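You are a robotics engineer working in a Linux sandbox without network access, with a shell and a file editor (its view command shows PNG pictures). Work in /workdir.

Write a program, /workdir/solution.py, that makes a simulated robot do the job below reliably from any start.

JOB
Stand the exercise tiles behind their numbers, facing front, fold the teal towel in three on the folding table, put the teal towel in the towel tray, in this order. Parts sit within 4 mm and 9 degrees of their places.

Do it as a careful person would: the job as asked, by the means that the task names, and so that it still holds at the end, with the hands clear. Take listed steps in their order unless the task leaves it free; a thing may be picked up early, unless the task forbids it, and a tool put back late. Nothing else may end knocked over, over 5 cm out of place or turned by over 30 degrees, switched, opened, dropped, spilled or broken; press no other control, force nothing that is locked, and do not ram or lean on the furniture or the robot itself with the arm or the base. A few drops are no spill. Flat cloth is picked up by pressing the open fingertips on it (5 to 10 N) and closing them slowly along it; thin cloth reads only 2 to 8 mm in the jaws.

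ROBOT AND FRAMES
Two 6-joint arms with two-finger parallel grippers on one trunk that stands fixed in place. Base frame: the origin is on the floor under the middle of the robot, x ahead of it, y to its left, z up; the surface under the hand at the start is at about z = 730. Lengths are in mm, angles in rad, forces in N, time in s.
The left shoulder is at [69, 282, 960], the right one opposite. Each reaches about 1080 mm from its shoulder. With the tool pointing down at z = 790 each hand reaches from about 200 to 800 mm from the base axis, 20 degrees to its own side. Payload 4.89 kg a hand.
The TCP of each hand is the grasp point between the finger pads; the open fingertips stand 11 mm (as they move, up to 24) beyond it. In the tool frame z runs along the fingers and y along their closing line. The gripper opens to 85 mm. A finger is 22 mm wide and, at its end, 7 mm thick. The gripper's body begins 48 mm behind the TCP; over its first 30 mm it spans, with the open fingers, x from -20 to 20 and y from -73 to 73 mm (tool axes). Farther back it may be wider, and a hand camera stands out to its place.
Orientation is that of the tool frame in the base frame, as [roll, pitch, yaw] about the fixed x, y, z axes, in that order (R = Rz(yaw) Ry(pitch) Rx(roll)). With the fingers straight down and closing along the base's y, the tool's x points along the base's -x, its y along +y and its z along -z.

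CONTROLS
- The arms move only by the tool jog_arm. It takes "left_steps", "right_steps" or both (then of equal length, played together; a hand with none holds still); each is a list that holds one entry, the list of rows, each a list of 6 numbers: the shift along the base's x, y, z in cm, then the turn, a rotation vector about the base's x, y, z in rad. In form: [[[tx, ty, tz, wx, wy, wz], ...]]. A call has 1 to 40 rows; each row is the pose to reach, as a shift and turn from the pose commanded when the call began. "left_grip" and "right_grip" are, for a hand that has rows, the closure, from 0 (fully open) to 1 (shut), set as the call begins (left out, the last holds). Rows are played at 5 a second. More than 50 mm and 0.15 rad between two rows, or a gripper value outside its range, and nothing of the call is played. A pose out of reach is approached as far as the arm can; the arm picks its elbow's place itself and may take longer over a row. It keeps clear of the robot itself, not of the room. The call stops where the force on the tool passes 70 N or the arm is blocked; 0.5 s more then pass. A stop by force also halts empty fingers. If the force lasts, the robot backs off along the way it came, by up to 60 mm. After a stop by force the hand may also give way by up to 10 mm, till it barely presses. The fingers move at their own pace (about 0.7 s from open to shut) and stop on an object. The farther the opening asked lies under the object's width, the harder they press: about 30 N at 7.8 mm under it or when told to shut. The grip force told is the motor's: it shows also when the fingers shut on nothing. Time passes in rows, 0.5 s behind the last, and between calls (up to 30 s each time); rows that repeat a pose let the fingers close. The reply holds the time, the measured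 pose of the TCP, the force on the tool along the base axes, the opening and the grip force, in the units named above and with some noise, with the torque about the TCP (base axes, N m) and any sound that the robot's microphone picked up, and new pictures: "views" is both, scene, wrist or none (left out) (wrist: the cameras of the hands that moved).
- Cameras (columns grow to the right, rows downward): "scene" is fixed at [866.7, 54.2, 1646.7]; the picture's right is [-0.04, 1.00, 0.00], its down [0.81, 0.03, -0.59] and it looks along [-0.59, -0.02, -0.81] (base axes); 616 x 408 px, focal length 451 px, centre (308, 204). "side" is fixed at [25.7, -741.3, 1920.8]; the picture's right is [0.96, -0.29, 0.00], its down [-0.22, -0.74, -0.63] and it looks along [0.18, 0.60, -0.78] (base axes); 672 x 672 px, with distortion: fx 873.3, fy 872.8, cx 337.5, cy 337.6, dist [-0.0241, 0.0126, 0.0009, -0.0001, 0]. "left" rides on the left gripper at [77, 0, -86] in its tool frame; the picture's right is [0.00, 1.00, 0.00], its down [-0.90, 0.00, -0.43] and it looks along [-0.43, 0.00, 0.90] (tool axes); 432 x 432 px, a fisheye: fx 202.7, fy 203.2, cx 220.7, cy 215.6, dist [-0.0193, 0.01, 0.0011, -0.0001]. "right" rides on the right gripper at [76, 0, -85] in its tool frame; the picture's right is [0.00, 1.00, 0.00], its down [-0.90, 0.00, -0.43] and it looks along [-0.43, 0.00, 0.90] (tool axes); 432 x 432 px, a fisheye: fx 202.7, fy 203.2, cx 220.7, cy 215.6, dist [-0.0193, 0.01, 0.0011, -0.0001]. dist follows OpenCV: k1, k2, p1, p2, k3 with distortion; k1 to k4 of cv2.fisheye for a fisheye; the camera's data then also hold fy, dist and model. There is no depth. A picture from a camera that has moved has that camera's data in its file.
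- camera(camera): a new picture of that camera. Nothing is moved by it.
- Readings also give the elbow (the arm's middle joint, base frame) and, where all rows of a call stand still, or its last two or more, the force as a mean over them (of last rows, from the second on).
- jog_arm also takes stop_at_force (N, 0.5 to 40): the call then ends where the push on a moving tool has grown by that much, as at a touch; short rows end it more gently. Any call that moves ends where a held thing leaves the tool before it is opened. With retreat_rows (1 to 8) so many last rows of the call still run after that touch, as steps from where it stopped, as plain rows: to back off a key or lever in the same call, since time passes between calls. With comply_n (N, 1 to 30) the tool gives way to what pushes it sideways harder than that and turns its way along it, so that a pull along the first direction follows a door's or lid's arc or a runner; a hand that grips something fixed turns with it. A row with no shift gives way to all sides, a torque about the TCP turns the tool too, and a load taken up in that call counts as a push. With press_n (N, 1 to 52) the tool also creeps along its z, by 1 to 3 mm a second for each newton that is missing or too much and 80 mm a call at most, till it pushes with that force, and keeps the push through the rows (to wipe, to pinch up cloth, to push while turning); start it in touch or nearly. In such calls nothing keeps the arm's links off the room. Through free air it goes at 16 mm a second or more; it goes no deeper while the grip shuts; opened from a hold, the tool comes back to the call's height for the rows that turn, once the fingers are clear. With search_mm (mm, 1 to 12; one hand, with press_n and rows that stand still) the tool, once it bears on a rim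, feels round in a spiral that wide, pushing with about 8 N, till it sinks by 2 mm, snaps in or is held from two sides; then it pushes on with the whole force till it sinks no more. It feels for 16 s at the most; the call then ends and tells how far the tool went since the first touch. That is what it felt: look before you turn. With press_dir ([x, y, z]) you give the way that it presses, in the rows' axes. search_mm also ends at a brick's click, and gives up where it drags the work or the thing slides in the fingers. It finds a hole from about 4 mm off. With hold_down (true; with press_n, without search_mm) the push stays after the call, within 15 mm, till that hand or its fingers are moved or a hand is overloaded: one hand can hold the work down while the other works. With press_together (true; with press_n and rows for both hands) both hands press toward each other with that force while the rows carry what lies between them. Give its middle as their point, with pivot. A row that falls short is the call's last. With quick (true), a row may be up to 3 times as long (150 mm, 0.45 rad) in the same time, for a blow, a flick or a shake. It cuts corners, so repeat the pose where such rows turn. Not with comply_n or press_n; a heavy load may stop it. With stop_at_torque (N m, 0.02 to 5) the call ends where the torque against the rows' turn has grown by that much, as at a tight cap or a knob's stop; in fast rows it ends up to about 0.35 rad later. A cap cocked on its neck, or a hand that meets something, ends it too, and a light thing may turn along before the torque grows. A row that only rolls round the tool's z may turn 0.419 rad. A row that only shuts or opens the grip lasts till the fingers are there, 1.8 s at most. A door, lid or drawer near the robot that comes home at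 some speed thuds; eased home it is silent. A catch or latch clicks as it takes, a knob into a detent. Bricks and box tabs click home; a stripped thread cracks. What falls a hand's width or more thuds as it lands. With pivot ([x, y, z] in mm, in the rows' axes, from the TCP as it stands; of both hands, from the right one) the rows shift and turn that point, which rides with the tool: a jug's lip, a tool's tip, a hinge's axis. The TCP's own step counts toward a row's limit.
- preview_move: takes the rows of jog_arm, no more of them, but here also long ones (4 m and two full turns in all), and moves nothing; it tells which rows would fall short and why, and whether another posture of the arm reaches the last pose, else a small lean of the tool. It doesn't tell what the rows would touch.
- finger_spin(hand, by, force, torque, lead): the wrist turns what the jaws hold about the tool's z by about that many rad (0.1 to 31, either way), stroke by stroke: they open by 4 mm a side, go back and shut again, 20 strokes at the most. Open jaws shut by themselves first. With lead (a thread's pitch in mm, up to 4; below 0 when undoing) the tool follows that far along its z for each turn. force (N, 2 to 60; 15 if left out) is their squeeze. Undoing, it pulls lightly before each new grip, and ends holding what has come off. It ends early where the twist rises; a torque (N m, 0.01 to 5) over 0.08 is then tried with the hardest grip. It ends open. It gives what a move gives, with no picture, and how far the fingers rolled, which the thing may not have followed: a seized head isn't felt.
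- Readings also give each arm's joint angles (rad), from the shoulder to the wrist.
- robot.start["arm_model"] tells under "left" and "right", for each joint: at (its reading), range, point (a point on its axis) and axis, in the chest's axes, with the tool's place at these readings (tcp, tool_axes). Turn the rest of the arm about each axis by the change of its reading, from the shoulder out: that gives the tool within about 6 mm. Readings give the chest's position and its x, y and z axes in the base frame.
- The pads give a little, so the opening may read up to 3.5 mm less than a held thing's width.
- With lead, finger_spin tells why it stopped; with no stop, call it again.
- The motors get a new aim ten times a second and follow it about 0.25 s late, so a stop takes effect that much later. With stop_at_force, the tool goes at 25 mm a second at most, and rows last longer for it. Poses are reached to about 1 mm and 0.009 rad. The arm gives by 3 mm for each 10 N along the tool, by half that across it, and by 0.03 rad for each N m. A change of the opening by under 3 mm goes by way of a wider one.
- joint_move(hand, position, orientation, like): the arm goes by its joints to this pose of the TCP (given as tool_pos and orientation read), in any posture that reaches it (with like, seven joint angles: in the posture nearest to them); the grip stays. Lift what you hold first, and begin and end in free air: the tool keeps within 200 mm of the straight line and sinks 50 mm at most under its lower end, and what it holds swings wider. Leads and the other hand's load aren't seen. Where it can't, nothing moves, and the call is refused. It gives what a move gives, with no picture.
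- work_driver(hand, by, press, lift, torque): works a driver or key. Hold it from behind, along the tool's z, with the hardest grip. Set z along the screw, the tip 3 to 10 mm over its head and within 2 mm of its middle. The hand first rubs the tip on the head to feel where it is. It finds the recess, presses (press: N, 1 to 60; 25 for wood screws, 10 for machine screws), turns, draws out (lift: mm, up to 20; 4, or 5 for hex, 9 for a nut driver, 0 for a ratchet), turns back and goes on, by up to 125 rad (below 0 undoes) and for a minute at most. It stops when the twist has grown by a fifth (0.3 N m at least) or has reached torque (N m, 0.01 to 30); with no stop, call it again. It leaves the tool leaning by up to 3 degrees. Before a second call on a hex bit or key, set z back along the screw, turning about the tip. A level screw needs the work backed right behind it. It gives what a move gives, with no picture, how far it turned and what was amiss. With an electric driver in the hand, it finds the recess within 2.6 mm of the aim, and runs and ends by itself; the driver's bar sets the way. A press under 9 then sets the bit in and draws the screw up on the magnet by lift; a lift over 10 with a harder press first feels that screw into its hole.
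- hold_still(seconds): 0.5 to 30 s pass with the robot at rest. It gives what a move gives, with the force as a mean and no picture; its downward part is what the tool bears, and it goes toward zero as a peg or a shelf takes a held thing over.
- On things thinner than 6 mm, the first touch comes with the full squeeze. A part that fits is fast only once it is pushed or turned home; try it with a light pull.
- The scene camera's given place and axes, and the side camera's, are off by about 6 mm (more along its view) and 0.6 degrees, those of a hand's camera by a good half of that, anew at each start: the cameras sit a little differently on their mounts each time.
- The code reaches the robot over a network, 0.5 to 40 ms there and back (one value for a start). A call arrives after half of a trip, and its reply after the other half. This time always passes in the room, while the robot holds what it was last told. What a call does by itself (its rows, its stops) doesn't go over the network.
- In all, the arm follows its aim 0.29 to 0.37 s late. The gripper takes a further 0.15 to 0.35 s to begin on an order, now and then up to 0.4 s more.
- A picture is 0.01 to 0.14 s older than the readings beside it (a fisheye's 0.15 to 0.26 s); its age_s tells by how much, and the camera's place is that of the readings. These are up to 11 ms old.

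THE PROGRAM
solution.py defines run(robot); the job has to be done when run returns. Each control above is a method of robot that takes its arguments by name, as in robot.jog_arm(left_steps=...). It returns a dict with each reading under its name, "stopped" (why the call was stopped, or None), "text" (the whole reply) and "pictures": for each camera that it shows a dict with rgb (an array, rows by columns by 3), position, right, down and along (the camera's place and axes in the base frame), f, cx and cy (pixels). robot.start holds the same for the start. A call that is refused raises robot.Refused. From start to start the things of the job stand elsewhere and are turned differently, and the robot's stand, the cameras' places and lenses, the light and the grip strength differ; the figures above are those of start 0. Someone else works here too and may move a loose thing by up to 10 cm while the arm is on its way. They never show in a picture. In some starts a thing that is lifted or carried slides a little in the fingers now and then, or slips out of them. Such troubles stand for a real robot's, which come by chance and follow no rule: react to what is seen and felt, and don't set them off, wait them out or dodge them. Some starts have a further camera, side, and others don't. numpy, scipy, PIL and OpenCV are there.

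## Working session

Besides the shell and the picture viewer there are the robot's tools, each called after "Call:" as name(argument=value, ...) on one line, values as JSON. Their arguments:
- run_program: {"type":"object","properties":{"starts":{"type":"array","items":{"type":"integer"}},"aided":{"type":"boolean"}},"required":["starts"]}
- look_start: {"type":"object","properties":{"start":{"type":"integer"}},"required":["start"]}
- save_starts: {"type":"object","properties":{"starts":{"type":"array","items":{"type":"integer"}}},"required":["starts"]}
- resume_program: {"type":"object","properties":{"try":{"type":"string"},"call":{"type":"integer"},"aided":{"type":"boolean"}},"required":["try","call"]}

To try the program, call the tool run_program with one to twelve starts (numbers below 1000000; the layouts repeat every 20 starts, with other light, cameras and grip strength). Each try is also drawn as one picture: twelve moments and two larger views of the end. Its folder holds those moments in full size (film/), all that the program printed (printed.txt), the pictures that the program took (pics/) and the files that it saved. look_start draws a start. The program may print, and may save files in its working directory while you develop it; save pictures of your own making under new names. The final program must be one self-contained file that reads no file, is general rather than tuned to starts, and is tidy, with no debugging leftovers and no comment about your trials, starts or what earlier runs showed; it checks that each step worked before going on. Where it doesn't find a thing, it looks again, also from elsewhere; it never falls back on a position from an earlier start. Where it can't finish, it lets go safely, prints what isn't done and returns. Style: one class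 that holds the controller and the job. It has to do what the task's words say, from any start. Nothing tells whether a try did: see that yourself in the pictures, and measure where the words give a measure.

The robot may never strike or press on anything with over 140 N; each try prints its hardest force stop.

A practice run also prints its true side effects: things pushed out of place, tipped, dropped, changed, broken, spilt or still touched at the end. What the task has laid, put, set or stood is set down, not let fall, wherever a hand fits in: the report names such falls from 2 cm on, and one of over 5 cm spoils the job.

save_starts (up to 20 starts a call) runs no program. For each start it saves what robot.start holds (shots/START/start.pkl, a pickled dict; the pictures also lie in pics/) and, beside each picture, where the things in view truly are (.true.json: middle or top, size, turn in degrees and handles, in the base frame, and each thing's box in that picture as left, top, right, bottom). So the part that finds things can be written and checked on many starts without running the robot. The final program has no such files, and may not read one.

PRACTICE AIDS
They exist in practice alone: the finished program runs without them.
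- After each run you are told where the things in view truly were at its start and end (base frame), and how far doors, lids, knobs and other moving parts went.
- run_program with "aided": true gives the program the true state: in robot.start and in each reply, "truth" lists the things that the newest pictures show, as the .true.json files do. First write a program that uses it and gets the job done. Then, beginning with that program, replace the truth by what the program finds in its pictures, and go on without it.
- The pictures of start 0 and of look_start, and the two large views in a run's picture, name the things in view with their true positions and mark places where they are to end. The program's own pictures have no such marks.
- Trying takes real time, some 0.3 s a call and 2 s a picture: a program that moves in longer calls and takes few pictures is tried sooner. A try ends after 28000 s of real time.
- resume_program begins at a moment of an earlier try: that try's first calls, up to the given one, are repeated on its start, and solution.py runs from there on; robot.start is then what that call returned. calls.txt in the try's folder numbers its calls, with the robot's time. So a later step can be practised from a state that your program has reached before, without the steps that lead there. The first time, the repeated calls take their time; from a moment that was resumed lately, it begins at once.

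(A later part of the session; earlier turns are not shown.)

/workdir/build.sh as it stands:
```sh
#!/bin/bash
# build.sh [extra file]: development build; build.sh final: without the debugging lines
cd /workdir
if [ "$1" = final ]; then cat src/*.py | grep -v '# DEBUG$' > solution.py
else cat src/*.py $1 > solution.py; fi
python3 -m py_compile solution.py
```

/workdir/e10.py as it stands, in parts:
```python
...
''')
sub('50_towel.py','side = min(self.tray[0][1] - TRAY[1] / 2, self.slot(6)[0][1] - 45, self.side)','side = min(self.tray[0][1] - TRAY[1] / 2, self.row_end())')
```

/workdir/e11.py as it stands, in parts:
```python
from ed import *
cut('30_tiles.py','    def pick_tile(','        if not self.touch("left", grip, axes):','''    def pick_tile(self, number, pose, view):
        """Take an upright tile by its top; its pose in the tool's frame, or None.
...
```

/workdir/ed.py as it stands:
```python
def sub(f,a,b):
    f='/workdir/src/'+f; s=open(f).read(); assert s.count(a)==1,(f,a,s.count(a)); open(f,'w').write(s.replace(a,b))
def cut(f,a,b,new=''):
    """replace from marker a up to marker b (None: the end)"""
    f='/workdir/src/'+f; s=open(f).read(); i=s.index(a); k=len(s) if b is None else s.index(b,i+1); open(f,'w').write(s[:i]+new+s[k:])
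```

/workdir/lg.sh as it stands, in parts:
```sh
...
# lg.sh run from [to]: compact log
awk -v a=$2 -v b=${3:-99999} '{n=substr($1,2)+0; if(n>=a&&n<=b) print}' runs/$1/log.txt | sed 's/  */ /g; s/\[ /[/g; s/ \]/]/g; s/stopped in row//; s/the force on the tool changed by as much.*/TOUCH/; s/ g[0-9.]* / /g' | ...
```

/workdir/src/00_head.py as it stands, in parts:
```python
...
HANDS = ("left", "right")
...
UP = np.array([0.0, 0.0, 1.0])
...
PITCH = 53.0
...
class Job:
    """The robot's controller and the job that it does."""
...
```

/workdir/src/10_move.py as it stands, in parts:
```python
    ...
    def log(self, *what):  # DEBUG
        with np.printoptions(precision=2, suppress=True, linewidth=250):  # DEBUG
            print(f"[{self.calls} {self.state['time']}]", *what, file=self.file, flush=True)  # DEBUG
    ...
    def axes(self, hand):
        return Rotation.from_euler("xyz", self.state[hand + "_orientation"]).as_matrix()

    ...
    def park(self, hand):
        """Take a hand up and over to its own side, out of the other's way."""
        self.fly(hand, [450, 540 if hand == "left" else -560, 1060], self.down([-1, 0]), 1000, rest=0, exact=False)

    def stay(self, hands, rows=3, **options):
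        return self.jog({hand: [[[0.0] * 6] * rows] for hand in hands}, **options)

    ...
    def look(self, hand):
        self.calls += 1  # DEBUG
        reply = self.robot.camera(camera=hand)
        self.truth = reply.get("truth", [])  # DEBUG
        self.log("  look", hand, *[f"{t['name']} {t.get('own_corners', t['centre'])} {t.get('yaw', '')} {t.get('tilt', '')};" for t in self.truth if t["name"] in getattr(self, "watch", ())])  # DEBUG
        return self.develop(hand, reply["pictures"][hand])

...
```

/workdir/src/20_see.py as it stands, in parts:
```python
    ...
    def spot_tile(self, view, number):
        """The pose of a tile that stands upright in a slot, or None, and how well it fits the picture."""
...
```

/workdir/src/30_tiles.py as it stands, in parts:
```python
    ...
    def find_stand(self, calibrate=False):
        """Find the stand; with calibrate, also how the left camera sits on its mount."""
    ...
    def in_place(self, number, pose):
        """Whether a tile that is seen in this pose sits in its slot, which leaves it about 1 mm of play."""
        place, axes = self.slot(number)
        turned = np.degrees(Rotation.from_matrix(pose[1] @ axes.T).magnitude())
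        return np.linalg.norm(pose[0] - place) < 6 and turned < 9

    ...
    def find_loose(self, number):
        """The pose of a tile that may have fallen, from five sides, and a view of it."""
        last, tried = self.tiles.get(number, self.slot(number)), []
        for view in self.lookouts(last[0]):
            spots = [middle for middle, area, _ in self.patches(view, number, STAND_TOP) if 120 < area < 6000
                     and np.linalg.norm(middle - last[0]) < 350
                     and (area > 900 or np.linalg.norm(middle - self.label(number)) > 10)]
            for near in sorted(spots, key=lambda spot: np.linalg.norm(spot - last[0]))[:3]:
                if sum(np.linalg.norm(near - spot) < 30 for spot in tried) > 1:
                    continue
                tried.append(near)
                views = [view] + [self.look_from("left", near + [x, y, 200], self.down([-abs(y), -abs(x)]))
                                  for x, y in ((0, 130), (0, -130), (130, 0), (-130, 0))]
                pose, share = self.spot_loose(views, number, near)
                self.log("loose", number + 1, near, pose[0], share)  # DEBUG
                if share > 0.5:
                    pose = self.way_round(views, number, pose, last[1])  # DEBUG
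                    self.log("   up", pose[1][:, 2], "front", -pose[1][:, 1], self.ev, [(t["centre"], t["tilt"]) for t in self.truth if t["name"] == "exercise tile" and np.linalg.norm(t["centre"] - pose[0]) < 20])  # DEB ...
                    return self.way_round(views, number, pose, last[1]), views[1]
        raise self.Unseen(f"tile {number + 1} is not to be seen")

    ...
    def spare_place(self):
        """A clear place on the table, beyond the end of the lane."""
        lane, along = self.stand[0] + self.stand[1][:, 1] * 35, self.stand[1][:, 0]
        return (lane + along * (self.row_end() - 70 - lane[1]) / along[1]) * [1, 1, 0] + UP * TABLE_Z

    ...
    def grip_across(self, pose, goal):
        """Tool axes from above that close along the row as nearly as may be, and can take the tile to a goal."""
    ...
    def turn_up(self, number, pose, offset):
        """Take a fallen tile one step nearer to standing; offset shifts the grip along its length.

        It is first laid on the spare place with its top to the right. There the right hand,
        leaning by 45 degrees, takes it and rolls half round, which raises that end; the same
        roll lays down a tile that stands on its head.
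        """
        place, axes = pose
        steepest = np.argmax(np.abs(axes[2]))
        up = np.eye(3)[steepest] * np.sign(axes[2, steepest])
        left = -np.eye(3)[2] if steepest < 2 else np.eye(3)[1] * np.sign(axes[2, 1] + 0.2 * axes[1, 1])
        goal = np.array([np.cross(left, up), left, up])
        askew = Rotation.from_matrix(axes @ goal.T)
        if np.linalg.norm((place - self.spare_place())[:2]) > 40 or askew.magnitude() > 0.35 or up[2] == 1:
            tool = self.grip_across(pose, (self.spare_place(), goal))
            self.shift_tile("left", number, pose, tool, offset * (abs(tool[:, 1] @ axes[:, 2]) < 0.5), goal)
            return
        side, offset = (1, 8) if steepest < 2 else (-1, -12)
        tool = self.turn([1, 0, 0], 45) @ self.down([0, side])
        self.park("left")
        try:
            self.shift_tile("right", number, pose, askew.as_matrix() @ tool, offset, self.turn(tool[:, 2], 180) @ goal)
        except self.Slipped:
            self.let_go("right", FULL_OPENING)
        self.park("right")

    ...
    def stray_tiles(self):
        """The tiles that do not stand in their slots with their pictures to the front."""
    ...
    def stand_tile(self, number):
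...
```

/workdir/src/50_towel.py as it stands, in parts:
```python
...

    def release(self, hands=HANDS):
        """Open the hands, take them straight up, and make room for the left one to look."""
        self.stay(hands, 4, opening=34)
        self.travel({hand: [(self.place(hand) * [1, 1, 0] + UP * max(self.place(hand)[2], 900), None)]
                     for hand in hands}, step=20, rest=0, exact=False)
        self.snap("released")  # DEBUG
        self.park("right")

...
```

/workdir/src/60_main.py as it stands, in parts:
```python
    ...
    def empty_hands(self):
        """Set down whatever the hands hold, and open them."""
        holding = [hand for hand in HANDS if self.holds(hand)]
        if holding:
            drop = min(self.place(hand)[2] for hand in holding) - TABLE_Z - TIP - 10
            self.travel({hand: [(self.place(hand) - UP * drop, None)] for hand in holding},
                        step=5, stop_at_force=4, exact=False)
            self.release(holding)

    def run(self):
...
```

```bash
cd /workdir && python3 - <<'E'
from ed import *
f='30_tiles.py'
sub(f,'''        steepest = np.argmax(np.abs(axes[2]))
''','''        steepest = np.argmax(np.abs(axes[2]) * [1, 1, 0.18])
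''')
sub(f,'''        if np.linalg.norm((place - self.spare_place())[:2]) > 40 or askew.magnitude() > 0.35 or up[2] == 1:
            tool = self.grip_across(pose, (self.spare_place(), goal))
''','''        if np.linalg.norm((place - self.spare_place())[:2]) > 40 or askew.magnitude() > 0.35:
            tool = self.grip_across(pose, (self.spare_place(), goal))
            goal = Rotation.align_vectors([-UP], [askew.inv().apply(tool[:, 2])])[0].as_matrix() @ goal
''')
sub('50_towel.py','''    def release(self, hands=HANDS):
        """Open the hands, take them straight up, and make room for the left one to look."""
        self.stay(hands, 4, opening=34)
''','''    def release(self, hands=HANDS, opening=34):
        """Open the hands, take them straight up, and make room for the left one to look."""
        self.stay(hands, 4, opening=opening)
''')
sub('60_main.py','''            self.release(holding)
''','''            self.release(holding, max(map(self.opening, holding)) + 28)
''')
E
./build.sh x12.py && python3 -c "
import scipy; print(scipy.__version__)
from scipy.spatial.transform import Rotation as R
import numpy as np, warnings
warnings.simplefilter('error')
print(R.align_vectors([[0,0,-1.]],[[0,0.6,-0.8]])[0].as_rotvec(), R.align_vectors([[0,0,-1.]],[[0,0,-1.]])[0].as_rotvec())"
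```

```text
1.16.1
[-0.64350111  0.          0.        ] [0. 0. 0.]
```

Call:
run_program(starts=[0,1,3,4,5,6], aided=true)

```text
start 0: the program ran to its end; ended at 481 s after 231 calls; force stops 0; side effects: none; picture: runs/048_start0/film.png
truly, at the start (base frame, mm): exercise stand middle [517.0, 91.0, 743.0], turned -92.0 degrees; exercise tile middle [605.0, 93.0, 777.0], turned -92.0 degrees; exercise tile middle [601.0, -13.0, 777.0], turned -92.0 degrees; exercise tile middle [612.0, 305.0, 777.0], turned -92.0 degrees; exercise tile middle [603.0, 40.0, 777.0], turned -92.0 degrees; exercise tile middle [610.0, 252.0, 777.0], turned -92.0 degrees; exercise tile middle [607.0, 146.0, 777.0], turned -92.0 degrees; exercise tile middle [609.0, 199.0, 777.0], turned -92.0 degrees; teal towel middle [351.0, -201.0, 750.0], its own corners [[349.0, -227.0, 733.0], [418.0, -303.0, 737.0], [436.0, -81.0, 743.0], [172.0, -141.0, 733.0]], 33% lying open; folding table top [585.0, -345.0, 730.0], turned -90.0 degrees; towel tray top [345.0, 175.0, 735.0], turned -90.0 degrees; thumb nut middle [637.0, 455.0, 737.0], turned -90.0 degrees; press cap middle [688.0, 455.0, 738.0], turned -90.0 degrees; thumb nut middle [583.0, 455.0, 737.0], turned -90.0 degrees; press cap middle [736.0, 455.0, 738.0], turned -90.0 degrees; tile holder middle [603.0, 146.0, 743.0], turned -92.0 degrees
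truly, at the end (base frame, mm): exercise stand middle [517.0, 91.0, 743.0], turned -92.0 degrees; exercise tile middle [605.0, 93.0, 777.0], turned -92.0 degrees; exercise tile middle [526.0, 197.0, 777.0], turned -92.0 degrees; exercise tile middle [524.0, 145.0, 777.0], turned -92.0 degrees; exercise tile middle [604.0, 40.0, 777.0], turned -92.0 degrees; exercise tile middle [611.0, 252.0, 777.0], turned -92.0 degrees; exercise tile middle [607.0, 146.0, 777.0], turned -92.0 degrees; exercise tile middle [514.0, -68.0, 777.0], turned -92.0 degrees; teal towel middle [351.0, -201.0, 750.0], its own corners [[349.0, -227.0, 733.0], [418.0, -303.0, 737.0], [436.0, -81.0, 743.0], [172.0, -141.0, 733.0]], 33% lying open; folding table top [585.0, -345.0, 730.0], turned -90.0 degrees; towel tray top [345.0, 175.0, 735.0], turned -90.0 degrees; tile holder middle [603.0, 146.0, 743.0], turned -92.0 degrees; towel tray middle [345.0, 175.0, 745.0], turned -90.0 degrees; stopwatch middle [601.0, -730.0, 739.0], turned -82.0 degrees; thumb nut middle [475.0, 455.0, 737.0], turned -90.0 degrees; thumb nut middle [529.0, 455.0, 737.0], turned -90.0 degrees
2 in 169
3 in 36
7 in 255

start 1: the program ran to its end; ended at 384 s after 194 calls; force stops 0; side effects: none; picture: runs/048_start1/film.png
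truly, at the start (base frame, mm): exercise stand middle [521.0, 149.0, 743.0], turned -94.0 degrees; exercise tile middle [617.0, 86.0, 777.0], turned -89.0 degrees; exercise tile middle [620.0, -20.0, 777.0], turned -89.0 degrees; exercise tile middle [612.0, 298.0, 777.0], turned -89.0 degrees; exercise tile middle [618.0, 33.0, 777.0], turned -89.0 degrees; exercise tile middle [613.0, 245.0, 777.0], turned -89.0 degrees; exercise tile middle [616.0, 139.0, 777.0], turned -89.0 degrees; exercise tile middle [614.0, 192.0, 777.0], turned -89.0 degrees; teal towel middle [351.0, -201.0, 750.0], its own corners [[349.0, -227.0, 733.0], [418.0, -303.0, 737.0], [436.0, -81.0, 743.0], [172.0, -141.0, 733.0]], 33% lying open; folding table top [585.0, -345.0, 730.0], turned -90.0 degrees; towel tray top [345.0, 175.0, 735.0], turned -90.0 degrees; tile holder middle [612.0, 139.0, 743.0], turned -89.0 degrees; thumb nut middle [637.0, 455.0, 737.0], turned -90.0 degrees; thumb nut middle [583.0, 455.0, 737.0], turned -90.0 degrees; press cap middle [688.0, 455.0, 738.0], turned -90.0 degrees; thumb nut middle [529.0, 455.0, 737.0], turned -90.0 degrees
truly, at the end (base frame, mm): exercise stand middle [521.0, 148.0, 743.0], turned -94.0 degrees; exercise tile middle [618.0, 87.0, 777.0], turned -89.0 degrees; exercise tile middle [620.0, -19.0, 777.0], turned -89.0 degrees; exercise tile middle [525.0, 201.0, 777.0], turned -94.0 degrees; exercise tile middle [553.0, 146.0, 757.0], turned -91.0 degrees; exercise tile middle [521.0, 94.0, 777.0], turned -93.0 degrees; exercise tile middle [617.0, 139.0, 777.0], turned -89.0 degrees; exercise tile middle [616.0, 192.0, 777.0], turned -89.0 degrees; teal towel middle [351.0, -201.0, 750.0], its own corners [[349.0,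 -227.0, 733.0], [418.0, -303.0, 737.0], [436.0, -81.0, 743.0], [172.0, -141.0, 733.0]], 33% lying open; folding table top [585.0, -345.0, 730.0], turned -90.0 degrees; towel tray top [345.0, 175.0, 735.0], turned -90.0 degrees; towel tray middle [345.0, 175.0, 745.0], turned -90.0 degrees; tile holder middle [613.0, 139.0, 743.0], turned -89.0 degrees; thumb nut middle [475.0, 455.0, 737.0], turned -90.0 degrees; thumb nut middle [529.0, 455.0, 737.0], turned -90.0 degrees; thumb nut middle [583.0, 455.0, 737.0], turned -90.0 degrees
3 in 65
failed 4 Unseen('tile 4 is not to be seen')
5 in 228

start 3: the program ran to its end; ended at 311 s after 170 calls; force stops 0; side effects: none; picture: runs/048_start3/film.png
truly, at the start (base frame, mm): exercise stand middle [513.0, 123.0, 743.0], turned -89.0 degrees; exercise tile middle [632.0, 87.0, 777.0], turned -88.0 degrees; exercise tile middle [635.0, -19.0, 777.0], turned -88.0 degrees; exercise tile middle [625.0, 298.0, 777.0], turned -88.0 degrees; exercise tile middle [633.0, 34.0, 777.0], turned -88.0 degrees; exercise tile middle [626.0, 245.0, 777.0], turned -88.0 degrees; exercise tile middle [630.0, 140.0, 777.0], turned -88.0 degrees; exercise tile middle [628.0, 193.0, 777.0], turned -88.0 degrees; teal towel middle [351.0, -201.0, 750.0], its own corners [[349.0, -227.0, 733.0], [418.0, -302.0, 737.0], [436.0, -81.0, 743.0], [172.0, -141.0, 733.0]], 33% lying open; folding table top [585.0, -345.0, 730.0], turned -90.0 degrees; towel tray top [345.0, 175.0, 735.0], turned -90.0 degrees; tile holder middle [626.0, 139.0, 743.0], turned -88.0 degrees; purple shorts middle [800.0, -357.0, 768.0], its own corners (two of the hem, then the upper outer ends) [[756.0, -343.0, 736.0], [756.0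, -473.0, 736.0], [860.0, -479.0, 741.0], [896.0, -333.0, 737.0]], the middle of its top edge [816.0, -433.0, 736.0], 18% lying open; thumb nut middle [637.0, 455.0, 737.0], turned -90.0 degrees; thumb nut middle [583.0, 455.0, 737.0], turned -90.0 degrees; press cap middle [688.0, 455.0, 738.0], turned -90.0 degrees
truly, at the end (base frame, mm): exercise stand middle [513.0, 123.0, 743.0], turned -89.0 degrees; exercise tile middle [515.0, 282.0, 777.0], turned -89.0 degrees; exercise tile middle [636.0, -19.0, 777.0], turned -88.0 degrees; exercise tile middle [516.0, 175.0, 777.0], turned -89.0 degrees; exercise tile middle [634.0, 34.0, 777.0], turned -88.0 degrees; exercise tile middle [627.0, 245.0, 777.0], turned -88.0 degrees; exercise tile middle [519.0, 16.0, 777.0], turned -89.0 degrees; exercise tile middle [628.0, 193.0, 777.0], turned -88.0 degrees; teal towel middle [351.0, -201.0, 750.0], its own corners [[349.0, -227.0, 733.0], [418.0, -302.0, 737.0], [436.0, -81.0, 743.0], [172.0, -141.0, 733.0]], 33% lying open; folding table top [585.0, -345.0, 730.0], turned -90.0 degrees; towel tray top [345.0, 175.0, 735.0], turned -90.0 degrees; towel tray middle [345.0, 175.0, 745.0], turned -90.0 degrees; tile holder middle [626.0, 139.0, 743.0], turned -88.0 degrees; thumb nut middle [475.0, 455.0, 737.0], turned -90.0 degrees; thumb nut middle [529.0, 455.0, 737.0], turned -90.0 degrees; thumb nut middle [583.0, 455.0, 737.0], turned -90.0 degrees
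1 in 61
3 in 166
6 in 62

start 4: the program ran to its end; ended at 376 s after 188 calls; force stops 0; side effects: none; picture: runs/048_start4/film.png
truly, at the start (base frame, mm): exercise stand middle [510.0, 55.0, 743.0], turned -88.0 degrees; exercise tile middle [613.0, 21.0, 777.0], turned -91.0 degrees; exercise tile middle [611.0, -85.0, 777.0], turned -91.0 degrees; exercise tile middle [619.0, 233.0, 777.0], turned -91.0 degrees; exercise tile middle [612.0, -32.0, 777.0], turned -91.0 degrees; exercise tile middle [617.0, 180.0, 777.0], turned -91.0 degrees; exercise tile middle [615.0, 74.0, 777.0], turned -91.0 degrees; exercise tile middle [616.0, 127.0, 777.0], turned -91.0 degrees; teal towel middle [351.0, -301.0, 750.0], its own corners [[349.0, -327.0, 733.0], [418.0, -403.0, 737.0], [436.0, -181.0, 743.0], [172.0, -241.0, 733.0]], 33% lying open; folding table top [585.0, -445.0, 730.0], turned -90.0 degrees; towel tray top [345.0, 75.0, 735.0], turned -90.0 degrees; tile holder middle [611.0, 74.0, 743.0], turned -91.0 degrees; thumb nut middle [529.0, 355.0, 737.0], turned -90.0 degrees; towel tray middle [345.0, 75.0, 745.0], turned -90.0 degrees; thumb nut middle [583.0, 355.0, 737.0], turned -90.0 degrees; purple shorts middle [790.0, -457.0, 768.0], its own corners (two of the hem, then the upper outer ends) [[745.0, -444.0, 736.0], [747.0, -575.0, 736.0], [851.0, -579.0, 741.0], [885.0, -433.0, 737.0]], the middle of its top edge [806.0, -534.0, 736.0], 18% lying open
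truly, at the end (base frame, mm): exercise stand middle [510.0, 55.0, 743.0], turned -88.0 degrees; exercise tile middle [510.0, 213.0, 777.0], turned -88.0 degrees; exercise tile middle [608.0, -86.0, 777.0], turned -91.0 degrees; exercise tile middle [617.0, 232.0, 777.0], turned -92.0 degrees; exercise tile middle [609.0, -32.0, 777.0], turned -92.0 degrees; exercise tile middle [615.0, 179.0, 777.0], turned -92.0 degrees; exercise tile middle [517.0, -51.0, 777.0], turned -88.0 degrees; exercise tile middle [519.0, -105.0, 777.0], turned -88.0 degrees; teal towel middle [351.0, -301.0, 750.0], its own corners [[349.0, -327.0, 733.0], [418.0, -403.0, 737.0], [436.0, -181.0, 743.0], [172.0, -241.0, 733.0]], 33% lying open; folding table top [585.0, -445.0, 730.0], turned -90.0 degrees; towel tray top [345.0, 75.0, 735.0], turned -90.0 degrees; towel tray middle [345.0, 75.0, 745.0], turned -90.0 degrees; tile holder middle [608.0, 73.0, 743.0], turned -92.0 degrees; thumb nut middle [475.0, 355.0, 737.0], turned -90.0 degrees; thumb nut middle [529.0, 355.0, 737.0], turned -90.0 degrees; thumb nut middle [583.0, 355.0, 737.0], turned -90.0 degrees
1 in 64
6 in 65
7 in 226

start 5: the program ran to its end; ended at 420 s after 212 calls; force stops 0; side effects: none; picture: runs/048_start5/film.png
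truly, at the start (base frame, mm): exercise stand middle [520.0, 167.0, 743.0], turned -91.0 degrees; exercise tile middle [600.0, 117.0, 777.0], turned -90.0 degrees; exercise tile middle [601.0, 11.0, 777.0], turned -90.0 degrees; exercise tile middle [599.0, 329.0, 777.0], turned -90.0 degrees; exercise tile middle [601.0, 64.0, 777.0], turned -90.0 degrees; exercise tile middle [599.0, 276.0, 777.0], turned -90.0 degrees; exercise tile middle [600.0, 170.0, 777.0], turned -90.0 degrees; exercise tile middle [600.0, 223.0, 777.0], turned -90.0 degrees; teal towel middle [351.0, -201.0, 750.0], its own corners [[349.0, -227.0, 733.0], [418.0, -303.0, 737.0], [436.0, -81.0, 743.0], [172.0, -141.0, 733.0]], 33% lying open; folding table top [585.0, -345.0, 730.0], turned -90.0 degrees; towel tray top [345.0, 175.0, 735.0], turned -90.0 degrees; tile holder middle [596.0, 170.0, 743.0], turned -90.0 degrees; wash basket middle [823.0, -269.0, 772.0], turned -88.0 degrees; towel tray middle [345.0, 175.0, 745.0], turned -90.0 degrees; purple shorts middle [822.0, -399.0, 768.0], its own corners (two of the hem, then the upper outer ends) [[776.0, -390.0, 736.0], [790.0, -520.0, 736.0], [895.0, -514.0, 741.0], [914.0, -365.0, 737.0]], the middle of its top edge [845.0, -473.0, 736.0], 18% lying open; thumb nut middle [529.0, 455.0, 737.0], turned -90.0 degrees
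truly, at the end (base frame, mm): exercise stand middle [520.0, 167.0, 743.0], turned -91.0 degrees; exercise tile middle [526.0, 325.0, 777.0], turned -91.0 degrees; exercise tile middle [598.0, 11.0, 777.0], turned -90.0 degrees; exercise tile middle [525.0, 220.0, 777.0], turned -92.0 degrees; exercise tile middle [524.0, 166.0, 777.0], turned -91.0 degrees; exercise tile middle [599.0, 276.0, 777.0], turned -90.0 degrees; exercise tile middle [599.0, 170.0, 777.0], turned -90.0 degrees; exercise tile middle [599.0, 223.0, 777.0], turned -90.0 degrees; teal towel middle [351.0, -201.0, 750.0], its own corners [[349.0, -227.0, 733.0], [418.0, -303.0, 737.0], [436.0, -81.0, 743.0], [172.0, -141.0, 733.0]], 33% lying open; folding table top [585.0, -345.0, 730.0], turned -90.0 degrees; towel tray top [345.0, 175.0, 735.0], turned -90.0 degrees; tile holder middle [595.0, 170.0, 743.0], turned -90.0 degrees; towel tray middle [345.0, 175.0, 745.0], turned -90.0 degrees; thumb nut middle [475.0, 455.0, 737.0], turned -90.0 degrees; thumb nut middle [529.0, 455.0, 737.0], turned -90.0 degrees; thumb nut middle [583.0, 455.0, 737.0], turned -90.0 degrees
1 in 169
3 in 61
4 in 168

start 6: the program ran to its end; ended at 408 s after 206 calls; force stops 0; side effects: none; picture: runs/048_start6/film.png
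truly, at the start (base frame, mm): exercise stand middle [521.0, 139.0, 743.0], turned -87.0 degrees; exercise tile middle [623.0, 105.0, 777.0], turned -87.0 degrees; exercise tile middle [628.0, 0.0, 777.0], turned -87.0 degrees; exercise tile middle [613.0, 317.0, 777.0], turned -87.0 degrees; exercise tile middle [625.0, 53.0, 777.0], turned -87.0 degrees; exercise tile middle [616.0, 264.0, 777.0], turned -87.0 degrees; exercise tile middle [621.0, 158.0, 777.0], turned -87.0 degrees; exercise tile middle [618.0, 211.0, 777.0], turned -87.0 degrees; teal towel middle [351.0, -201.0, 750.0], its own corners [[349.0, -227.0, 733.0], [418.0, -303.0, 737.0], [436.0, -81.0, 743.0], [172.0, -141.0, 733.0]], 33% lying open; folding table top [585.0, -345.0, 730.0], turned -90.0 degrees; towel tray top [345.0, 175.0, 735.0], turned -90.0 degrees; tile holder middle [617.0, 158.0, 743.0], turned -87.0 degrees; thumb nut middle [583.0, 455.0, 737.0], turned -90.0 degrees; thumb nut middle [637.0, 455.0, 737.0], turned -90.0 degrees; thumb nut middle [529.0, 455.0, 737.0], turned -90.0 degrees; press cap middle [688.0, 455.0, 738.0], turned -90.0 degrees
truly, at the end (base frame, mm): exercise stand middle [521.0, 139.0, 743.0], turned -87.0 degrees; exercise tile middle [624.0, 106.0, 777.0], turned -88.0 degrees; exercise tile middle [520.0, 245.0, 777.0], turned -87.0 degrees; exercise tile middle [521.0, 192.0, 777.0], turned -87.0 degrees; exercise tile middle [626.0, 53.0, 777.0], turned -88.0 degrees; exercise tile middle [618.0, 264.0, 777.0], turned -88.0 degrees; exercise tile middle [622.0, 158.0, 777.0], turned -88.0 degrees; exercise tile middle [534.0, -20.0, 777.0], turned -87.0 degrees; teal towel middle [351.0, -201.0, 750.0], its own corners [[349.0,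 -227.0, 733.0], [418.0, -303.0, 737.0], [436.0, -81.0, 743.0], [172.0, -141.0, 733.0]], 33% lying open; folding table top [585.0, -345.0, 730.0], turned -90.0 degrees; towel tray top [345.0, 175.0, 735.0], turned -90.0 degrees; towel tray middle [345.0, 175.0, 745.0], turned -90.0 degrees; tile holder middle [618.0, 158.0, 743.0], turned -88.0 degrees; thumb nut middle [475.0, 455.0, 737.0], turned -90.0 degrees; thumb nut middle [529.0, 455.0, 737.0], turned -90.0 degrees; thumb nut middle [583.0, 455.0, 737.0], turned -90.0 degrees
2 in 273
3 in 63
7 in 50
```

```bash
cd /workdir && mkdir -p keep/src_048 && cp src/* keep/src_048/ && grep -v "  look\|  jog\|   gap" runs/048_start1/log.txt | cut -c1-250 | sed -n '8,60p'; ls runs/048_start1/pics | head -100 | tr '\n' ' '; cat /tmp/m.py
```

```text
[36 59.5] check [-0.53 -0.23  0.  ] 0.9 [-0.34  0.   -0.79]
[41 70.0] over slot 3 stand [ 0.22 -0.22  0.  ] 1.0
[41 70.0] held [ 0.17 -0.   -0.71] 1.0022986253040786 1.0 at [529.61 200.36 809.76] [([529.0, 200.0, 810.0], 0)]
[47 80.1] in [-0.13 -0.4  -0.19]
[51 85.4] tile 4 [617.74  33.51 777.  ] 1.0
[53 87.1] check [-0.15 -0.92 -0.  ] 0.7 [-0.06  0.06 -1.68]
[58 97.4] INJECT 0.8909203655346974 8 13
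[60 100.6] SLIPPED stopped: the held thing left the tool
[72 119.0] loose 4 [549.44 144.62 756.  ] [553.15 145.03 757.95] 0.485
[82 136.1] loose 4 [547.78 143.38 756.  ] [549.65 144.42 754.78] 0.475
[90 151.8] Traceback (most recent call last):
  File "solution.py", line 1488, in run
    try: j.stand_tile(n); print(n + 1, "in" if j.in_place(n, j.tiles[n]) else "NOT IN", round(j.state["time"] - t))
         ~~~~~~~~~~~~^^^
  File "solution.py", line 908, in stand_tile
    pose, view = self.find_tile(number)
                 ~~~~~~~~~~~~~~^^^^^^^^
  File "solution.py", line 651, in find_tile
    return self.find_loose(number)
           ~~~~~~~~~~~~~~~^^^^^^^^
  File "solution.py", line 672, in find_loose
    raise self.Unseen(f"tile {number + 1} is not to be seen")
<run_path>.Job.Unseen: tile 4 is not to be seen

[92 155.7] tile 5 [612.19 245.25 777.  ] 1.0
[94 157.3] check [0.19 2.06 0.01] 0.925 [0.17 0.03 0.85]
[101 169.1] INJECT 0.5592317231764684 5 14
[103 172.3] SLIPPED stopped: the held thing left the tool
[115 191.2] loose 5 [551.96 171.16 756.  ] [554.57 165.67 769.88] 0.65
[115 191.2]    up [ 0.68  0.04 -0.73] front [0.73 0.01 0.68] [[0.025, 0.039, 0.037], [], [0.005, 0.005, 0.003, 0.003], []] [([554.0, 166.0, 770.0], 42)]
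[115 191.2] turn up left goal [-1.   -0.   -0.   -0.    0.73 -0.68  0.   -0.68 -0.73] tool [-0.    0.02 -1.  ] [1.   0.04 0.  ] 45.00000000000001 [554.58 165.47 780.28]
[135 243.5] loose 5 [ 537.59 -116.61  756.  ] [ 541.18 -116.31  734.76] 0.98
[135 243.5]    up [0.   1.   0.01] front [-0.01  0.01 -1.  ] [[0.005, 0.005, 0.008, 0.01, 0.006], [], [0.009, 0.006, 0.009, 0.009, 0.004], []] [([541.0, -116.0, 734.0], 90)]
[135 243.5] turn up left goal [ 1.   -0.01 -0.    0.    0.   -1.    0.01  1.    0.  ] tool [ 0.    0.01 -1.  ] [ 1. -0. -0.] 74.00000000000001 [ 541.18 -116.32  736.7 ]
[154 291.2] loose 5 [ 538.34 -125.2   756.  ] [ 541.68 -125.33  734.94] 0.985
[154 291.2]    up [ 0. -1. -0.] front [-0.01  0.   -1.  ] [[0.004, 0.004, 0.008, 0.006, 0.005], [], [0.007, 0.008, 0.007, 0.007, 0.007], []] [([542.0, -125.0, 734.0], 90)]
[155 297.1] turn up right goal [-1.  0. -0. -0. -1. -0. -0.  0.  1.] tool [-0.01  0.71 -0.7 ] [0.   0.7  0.71] 45.00000000000001 [ 541.74 -140.55  742.08]
[176 349.7] loose 5 [ 549.76 -124.75  756.  ] [ 541.29 -124.91  766.72] 0.995
[176 349.7]    up [0. 0. 1.] front [ 0.  1. -0.] [[0.024], [0.004], [0.099], [0.028]] [([541.0, -125.0, 767.0], 0)]
[178 354.5] check [-0.37  0.49 -0.  ] 0.9 [ 0.15  0.46 -0.47]
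[183 366.1] over slot 5 stand [-0.15  0.02  0.  ] 1.0
[183 366.1] held [0.58 0.   3.6 ] -1.1626924928339641 1.0 at [520.71  94.42 806.02] [([521.0, 95.0, 805.0], 0)]
[190 376.9] in [0.37 0.25 1.43]
000_left.json 000_left.png 000_right.json 000_right.png 000_scene.json 000_scene.png 000_side.json 000_side.png 003_left.json 003_left.png 006_left.json 006_left.png 008_left.json 008_left.png 011_left.json 011_left.png 013_left.json 013_left.png 016_left.json 016_left.png 018_left.json 018_left.png 032_left.json 032_left.png 035_left.json 035_left.png 037_left.json 037_left.png 040_left.json 040_left.png 042_left.json 042_left.png 045_left.json 045_left.png 051_left.json 051_left.png 064_left.json 064_left.png 067_left.json 067_left.png 081_left.json 081_left.png 083_left.json 083_left.png 085_left.json 085_left.png 088_left.json 088_left.png 090_left.json 090_left.png 093_left.json 093_left.png 095_left.json 095_left.png 097_left.json 097_left.png 100_left.json 100_left.png 102_left.json 102_left.png 105_left.json 105_left.png 107_left.json 107_left.png 109_left.json 109_left.png 112_left.json 112_left.png 114_left.json 114_left.png 116_left.json 116_left.png 132_left.json 132_left.png 134_left.json 134_left.png 136_left.json 136_left.png 138_left.json 138_left.png 141_left.json 141_left.png 155_left.json 155_left.png 158_left.json 158_left.png 160_left.json 160_left.png 162_left.json 162_left.png 164_left.json 164_left.png 177_left.json 177_left.png 179_left.json 179_left.png 181_left.json 181_left.png 184_left.json 184_left.png import sys,cv2,numpy as np
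d=sys.argv[1]; A=[]
for n in sys.argv[2:]:
    im=cv2.imread(f'{d}/pics/{int(n):03d}_left.png'); cv2.putText(im,n,(5,20),0,0.7,(0,0,255),2); A.append(im)
while len(A)%4: A.append(np.zeros_like(A[0]))
cv2.imwrite('/tmp/m.png',np.vstack([np.hstack(A[i:i+4]) for i in range(0,len(A),4)]))
```

```bash
cd /workdir && for s in 0 4 6; do echo == $s; grep "INJECT\|   up\|turn up\|SLIPPED\|\] in \|check" runs/048_start$s/log.txt | sed 's/front.*\]\] \[(/ [(/' | cut -c1-200; done
```

```text
== 0
[15 22.6] check [-0.06 -1.68 -0.  ] 0.9 [-0.07  0.14 -2.29]
[20 32.0] INJECT 0.5515578389389604 6 16
[22 35.1] SLIPPED stopped: the held thing left the tool
[34 53.1]    up [0.04 1.   0.01]  [([563.0, 151.0, 752.0], 90)]
[34 53.1] turn up left goal [-0. -1. -0.  0. -0. -1.  1. -0.  0.] tool [ 0.    0.01 -1.  ] [-1.    0.04  0.  ] 74.00000000000003 [563.66 150.34 771.89]
[52 99.2]    up [ 0. -1.  0.]  [([544.0, -182.0, 752.0], 90)]
[53 105.5] turn up right goal [ 0.  1. -0. -1.  0. -0.  0.  0.  1.] tool [-0.01  0.71 -0.71] [0.   0.71 0.71] 8.000000000000005 [ 544.57 -218.64  779.59]
[73 156.6]    up [0. 0. 1.]  [([545.0, -184.0, 767.0], 0)]
[75 160.4] check [-0.01 -0.49  0.  ] 0.9 [ 0.06  0.28 -1.03]
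[87 183.5] in [-0.42  0.53 -0.99]
[93 191.2] check [-0.11  1.81  0.  ] 0.9 [-0.08  0.09 -1.04]
[98 201.5] INJECT 0.8812057417425797 9 14
[100 204.8] SLIPPED stopped: the held thing left the tool
[112 222.8]    up [-0.01 -0.    1.  ]  [([524.0, 145.0, 777.0], 0)]
[116 228.3] check [ 0.17 -0.86 -0.  ] 0.9 [ 0.08 -0.05 -1.13]
[121 238.9] INJECT 0.8797099859777587 12 18
[123 241.9] SLIPPED stopped: the held thing left the tool
[135 259.9]    up [-0.67 -0.01  0.74]  [([540.0, -56.0, 760.0], 42)]
[135 259.9] turn up left goal [ 1.    0.    0.   -0.    0.74 -0.67 -0.    0.67  0.74] tool [ 0.    0.02 -1.  ] [ 1.   -0.01  0.  ] 44.999999999999986 [540.52 -56.97 770.19]
[154 305.7]    up [-0.01 -1.    0.01]  [([543.0, -198.0, 734.0], 90)]
[155 312.3] turn up right goal [-1.  0. -0. -0. -1. -0. -0.  0.  1.] tool [ 0.01  0.7  -0.71] [-0.    0.71  0.7 ] 45.0 [ 542.56 -214.11  742.22]
[173 352.5]    up [-0.03 -1.   -0.01]  [([601.0, -269.0, 734.0], 90)]
[173 352.5] turn up left goal [ 1.   -0.03 -0.    0.    0.   -1.    0.03  1.    0.  ] tool [ 0.    0.01 -1.  ] [-1.    0.03  0.  ] 74.00000000000003 [ 600.58 -270.27  736.57]
[192 391.7]    up [ 0. -1.  0.]  [([546.0, -183.0, 734.0], 90)]
[193 398.0] turn up right goal [-1.  0. -0. -0. -1. -0. -0.  0.  1.] tool [-0.01  0.71 -0.71] [0.01 0.71 0.71] 45.00000000000001 [ 545.9  -199.59  741.84]
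[214 449.7]    up [0.01 0.   1.  ]  [([546.0, -183.0, 767.0], 0)]
[216 454.5] check [-0.9  -0.38  0.01] 0.9 [ 0.38 -0.28 -1.19]
[227 474.5] in [-0.6  -0.53  1.61]
== 4
[15 22.6] check [-0.07 -0.53  0.  ] 0.9 [-0.02  0.2  -1.77]
[20 32.9] INJECT 0.7207272677067879 8 16
[22 35.8] SLIPPED stopped: the held thing left the tool
[34 54.7]    up [-0.  0.  1.]  [([554.0, 159.0, 767.0], 0)]
[36 58.5] check [-0.02 -1.33  0.01] 0.9 [ 0.22 -0.31 -1.59]
[47 78.6] in [0.06 2.62 0.1 ]
[53 85.5] check [-0.18 -0.63 -0.  ] 0.9 [-0.07  0.03 -0.97]
[58 94.3] INJECT 0.169279902722451 1 13
[60 97.7] SLIPPED stopped: the held thing left the tool
[72 116.4]    up [ 0.   -0.01  1.  ]  [([557.0, 63.0, 767.0], 0)]
[74 119.7] check [-0.07 -0.35 -0.  ] 0.9 [ 0.04 -0.   -0.92]
[87 142.9] in [-0.8  -0.08  0.47]
[93 150.6] check [-0.36 -1.33 -0.  ] 0.9 [-0.17  0.06 -1.85]
[98 160.1] INJECT 0.35913342616909727 4 18
[100 163.4] SLIPPED stopped: the held thing left the tool
[112 182.3]    up [-0.03  1.    0.01]  [([558.0, 15.0, 752.0], 90)]
[112 182.3] turn up left goal [ 0.04 -1.    0.    0.    0.   -1.    1.    0.04  0.  ] tool [-0.    0.01 -1.  ] [-1.   -0.03  0.  ] 74.00000000000006 [557.73  15.08 773.31]
[130 228.7]    up [0. 1. 0.]  [([559.0, -218.0, 752.0], 90)]
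[130 228.7] turn up left goal [ 0.03  1.   -0.   -0.    0.   -1.   -1.    0.03  0.  ] tool [ 0.  0. -1.] [ 1. -0.  0.] 73.99999999999999 [ 558.26 -217.39  772.57]
[148 275.5]    up [-0.   -1.   -0.01]  [([558.0, -217.0, 752.0], 90)]
[149 282.3] turn up right goal [-0. -1. -0.  1. -0. -0. -0. -0.  1.] tool [-0.01  0.71 -0.7 ] [0.01 0.7  0.71] 8.000000000000004 [ 557.31 -252.63  779.12]
[169 334.6]    up [ 0.01 -0.    1.  ]  [([560.0, -219.0, 767.0], 0)]
[171 341.6] check [-0.03  0.68  0.  ] 0.9 [-0.06 -0.62 -1.98]
[184 368.5] in [1.16 0.16 0.55]
== 6
[15 22.6] check [0.04 0.19 0.  ] 0.9 [0.03 0.03 0.12]
[20 33.7] INJECT 0.9172054209758079 14 19
[22 37.5] SLIPPED stopped: the held thing left the tool
[34 56.0]    up [-0.13  0.99  0.01]  [([552.0, 201.0, 752.0], 90)]
[34 56.0] turn up left goal [-0.01 -1.    0.   -0.    0.   -1.    1.   -0.01 -0.  ] tool [-0.    0.01 -1.  ] [-0.99 -0.13  0.  ] 74.00000000000006 [552.42 200.88 773.45]
[52 102.2]    up [ 0.01  1.   -0.  ]  [([574.0, -134.0, 752.0], 90)]
[52 102.2] turn up left goal [ 0.01  1.   -0.   -0.    0.   -1.   -1.    0.01  0.  ] tool [-0. -0. -1.] [ 1.   -0.01  0.  ] 74.00000000000001 [ 574.91 -133.99  773.47]
[96 195.9]    up [ 0. -1. -0.]  [([577.0, -135.0, 752.0], 90)]
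[97 202.4] turn up right goal [-0. -1. -0.  1. -0. -0. -0. -0.  1.] tool [-0.    0.71 -0.71] [0.   0.71 0.71] 8.0 [ 577.4  -170.12  780.3 ]
[117 254.0]    up [ 0. -0.  1.]  [([576.0, -133.0, 767.0], 0)]
[119 261.0] check [ 0.16  0.21 -0.  ] 0.9 [ 0.2  -1.44 -1.96]
[132 287.5] in [ 0.55 -0.26  0.8 ]
[138 294.9] check [-0.15 -0.44 -0.  ] 0.9 [-0.07  0.01 -0.34]
[143 304.2] INJECT 0.4661614111876248 4 13
[145 307.4] SLIPPED stopped: the held thing left the tool
[157 326.3]    up [-0.    0.01  1.  ]  [([557.0, 278.0, 767.0], 0)]
[159 329.5] check [-0.14  0.06 -0.  ] 0.9 [ 0.19  0.31 -0.45]
[171 350.5] in [ 0.36 -1.41  1.07]
[177 357.6] check [0.15 3.04 0.01] 0.875 [ 0.09 -0.01 -0.2 ]
[187 373.5]    up [-0.02 -0.    1.  ]  [([619.0, 211.0, 777.0], 0)]
[189 376.9] check [-0.13 -0.41 -0.  ] 0.9 [ 0.21  0.62 -1.49]
[202 400.5] in [0.52 0.23 0.97]
```

```bash
cd /workdir && grep -H "\] loose" runs/04[5-8]_*/log.txt | awk '$NF<0.66' | cut -c1-140; grep -v "  look" runs/048_start0/log.txt | sed -n '/\[155 312.3\] turn/,/\[173 352.5\] loose/p' | cut -c1-260 | head -14; python3 /tmp/m.py runs/048_start1 $(ls runs/048_start1/pics | grep left.png | cut -c1-3 | sed -n '15,22p')
```

```text
runs/047_start0/log.txt:[71 113.2] loose 3 [533.74 144.11 756.  ] [520.14 143.68 776.37] 0.53
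runs/047_start17/log.txt:[136 256.1] loose 5 [625.31  70.56 756.  ] [617.06  60.44 766.34] 0.65
runs/047_start2/log.txt:[34 55.6] loose 3 [652.61 162.39 756.  ] [644.2  147.73 767.02] 0.645
runs/048_start0/log.txt:[34 53.1] loose 2 [567.51 166.03 756.  ] [563.67 150.47 751.45] 0.635
runs/048_start0/log.txt:[112 222.8] loose 3 [536.09 143.87 756.  ] [524.28 143.56 776.7 ] 0.61
runs/048_start1/log.txt:[72 119.0] loose 4 [549.44 144.62 756.  ] [553.15 145.03 757.95] 0.485
runs/048_start1/log.txt:[82 136.1] loose 4 [547.78 143.38 756.  ] [549.65 144.42 754.78] 0.475
runs/048_start1/log.txt:[115 191.2] loose 5 [551.96 171.16 756.  ] [554.57 165.67 769.88] 0.65
runs/048_start6/log.txt:[70 148.2] loose 2 [ 577.01 -135.38  756.  ] [ 569.2  -132.85  744.08] 0.23
runs/048_start6/log.txt:[78 163.1] loose 2 [456.29  19.75 756.  ] [398.18  61.7  735.68] 0.0
runs/048_start6/log.txt:[86 177.9] loose 2 [457.51 117.18 756.  ] [385.93  78.05 728.36] 0.075
[155 312.3] turn up right goal [-1.  0. -0. -0. -1. -0. -0.  0.  1.] tool [ 0.01  0.7  -0.71] [-0.    0.71  0.7 ] 45.0 [ 542.56 -214.11  742.22]
[156 317.3]   jog r [ 540.6 -266.   804.1] F[ 0.52 -0.08 -0.63] w61.2 g0.0 
[157 320.0]   jog r [ 542.4 -242.3  769.4] F[ 0.05 -0.21 -0.07] w61.2 g0.0 
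[158 322.8]   jog r [ 542.7 -220.8  751.4] F[0.6 1.2 1. ] w61.2 g0.4 stopped in row 11 (right hand): the force on the tool changed by as much as was asked; the commanded pose now lies on the row's line, as far along as 
[159 324.0]   jog r [ 542.8 -220.9  752.5] F[-0.01 -0.16 -0.08] w61.2 g0.0 
[160 326.4]   jog r [ 542.6 -222.4  754.7] F[-2.16 -0.94  5.25] w0.0 g23.3 
[161 329.1]   jog r [ 542.7 -222.7  755. ] F[ 0.08 -0.08  0.12] w61.1 g0.1 
[162 330.1]   jog r [ 542.7 -260.6  793. ] F[0.9 0.  0. ] w61.1 g0.2 
[163 335.3]   jog r [ 447.8 -558.4 1058.6] F[ 0.3 -0.1  0.1] w61.1 g0.1 
[164 340.4]   jog l [ 570.9 -196.8  953.7] F[ 0.17 -0.43  0.16] w60.7 g0.0 
[166 342.5]   jog l [ 667.8 -138.5  869.1] F[ 0.48  0.04 -0.02] w60.7 g0.0 
[168 345.3]   jog l [ 670.3 -395.4  870.3] F[ 0.23 -0.44  0.39] w60.7 g0.1 
[170 349.7]   jog l [ 723.8 -191.6  871.3] F[-0.37  0.16  0.09] w60.7 g0.1 
[172 352.5]   jog l [ 464.9 -191.3  868.9] F[-0.66  0.19 -0.22] w60.7 g0.0 
```

View /tmp/m.png

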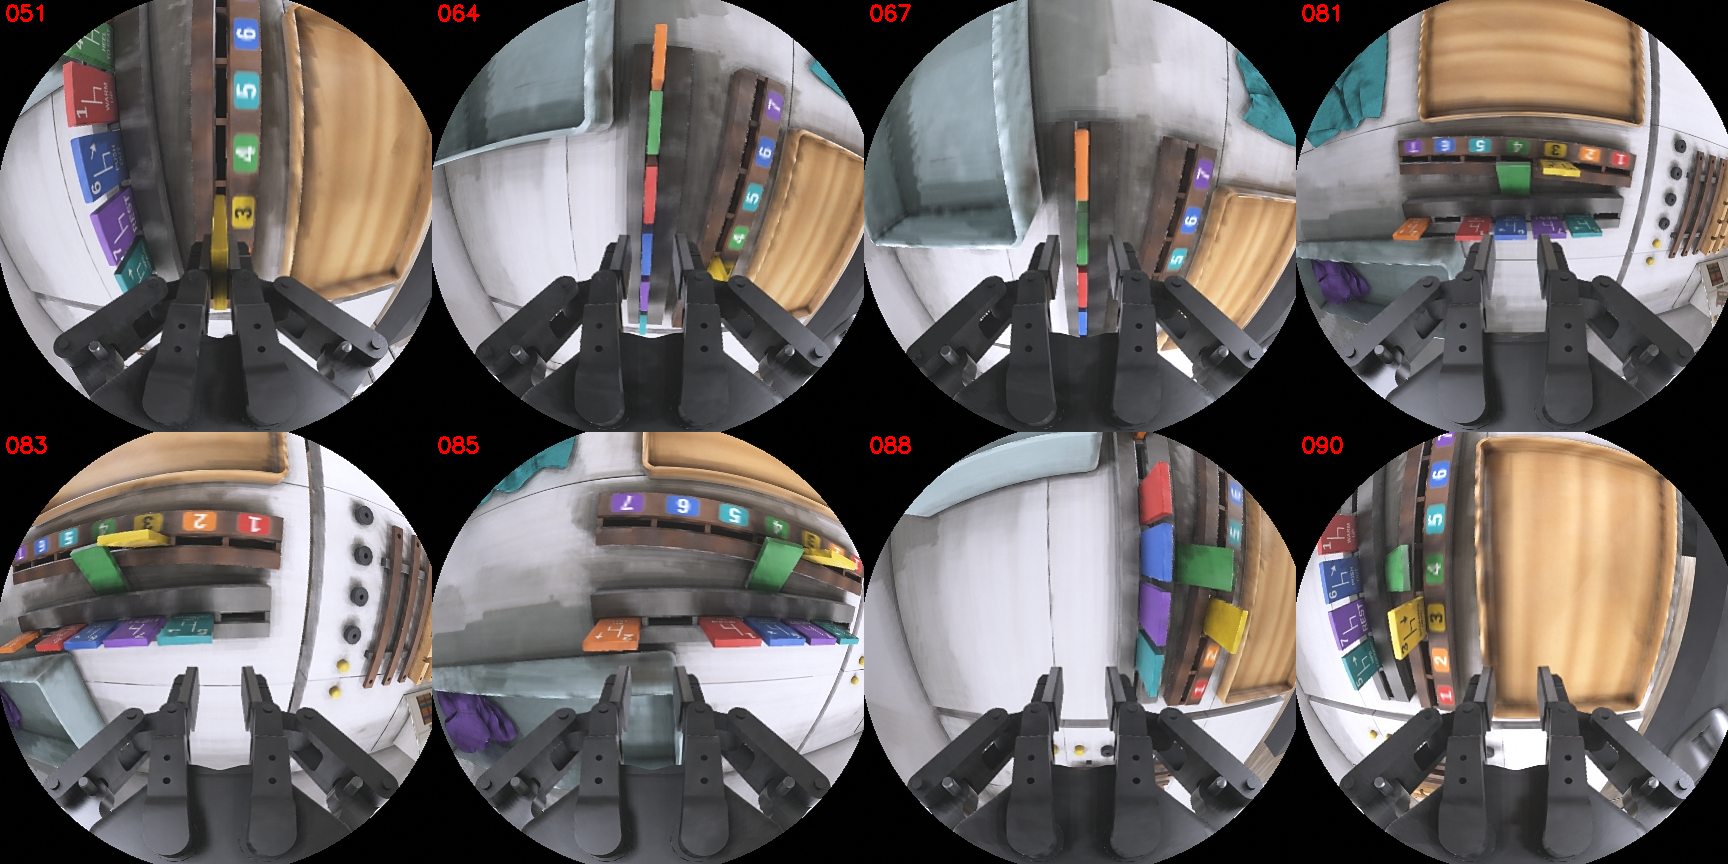

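```bash
cd /workdir && python3 - <<'E'
from ed import *
sub('30_tiles.py','''                if share > 0.5:
                    pose = self.way_round''','''                if share > 0.36:
                    pose = self.way_round''')
E
cat > x13.py <<'E'
import inspect, json
class Dropper(Job):
    drop = None
    def jog(self, steps, opening=None, **options):
        names = [f.function for f in inspect.stack()]
        if self.drop is not None and "set_tile" in names:
            phase = "lift" if "carry_tile" in names and "move" in names else "carry" if "carry_tile" in names else "feel"
            if phase == self.drop[0]:
                share, self.drop = self.drop[1], None
                rows = steps["left"][0]
                k = int(np.clip(round(len(rows) * share), 0, len(rows) - 1))
                if k: Job.jog(self, {"left": [rows[:k]]}, **options)
                b = np.array(rows[k - 1]) if k else np.zeros(6)
                rest = [np.r_[np.array(x[:3]) - b[:3], (Rotation.from_rotvec(x[3:]) * Rotation.from_rotvec(b[3:]).inv()).as_rotvec()].tolist() for x in rows[k:k + 4]]
                self.log("INJECT", phase, share, k, len(rows))
                Job.jog(self, {"left": [rest]}, opening=13)
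                self.stay(["left"], 3, opening=0)
                return "stopped: the held thing left the tool"
        return Job.jog(self, steps, opening, **options)
def run(robot):
    j = Dropper(robot); rng = np.random.default_rng(int(abs(robot.start["left_force"][0] * 1000) + abs(robot.start["left_tool_pos"][0] * 10)))
    j.park("right"); view = j.find_stand(calibrate=True)
    for n in range(7):
        p, _ = j.spot_tile(view, n)
        if p is not None: j.tiles[n] = p; j.side = min(j.side, p[0][1] - PITCH / 2 - 5)
    chosen = dict(zip(rng.permutation(7)[:4].tolist(), ("carry", "carry", "feel", "carry")))
    for n in range(7):
        t = j.state["time"]
        if n in chosen: j.drop = chosen[n], rng.uniform(0, 1) if chosen[n] == "feel" else rng.choice([rng.uniform(0, 0.15), rng.uniform(0.6, 0.9)])
        try:
            j.stand_tile(n)
            if n in chosen: print(n + 1, chosen[n], "in" if j.in_place(n, j.tiles[n]) else "NOT IN", round(j.state["time"] - t))
        except Exception as e: print("failed", n + 1, repr(e)); j.log(__import__("traceback").format_exc()); j.empty_hands()
    print("strays", j.stray_tiles())
E
./build.sh x13.py && echo ok
```

```text
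ok
```

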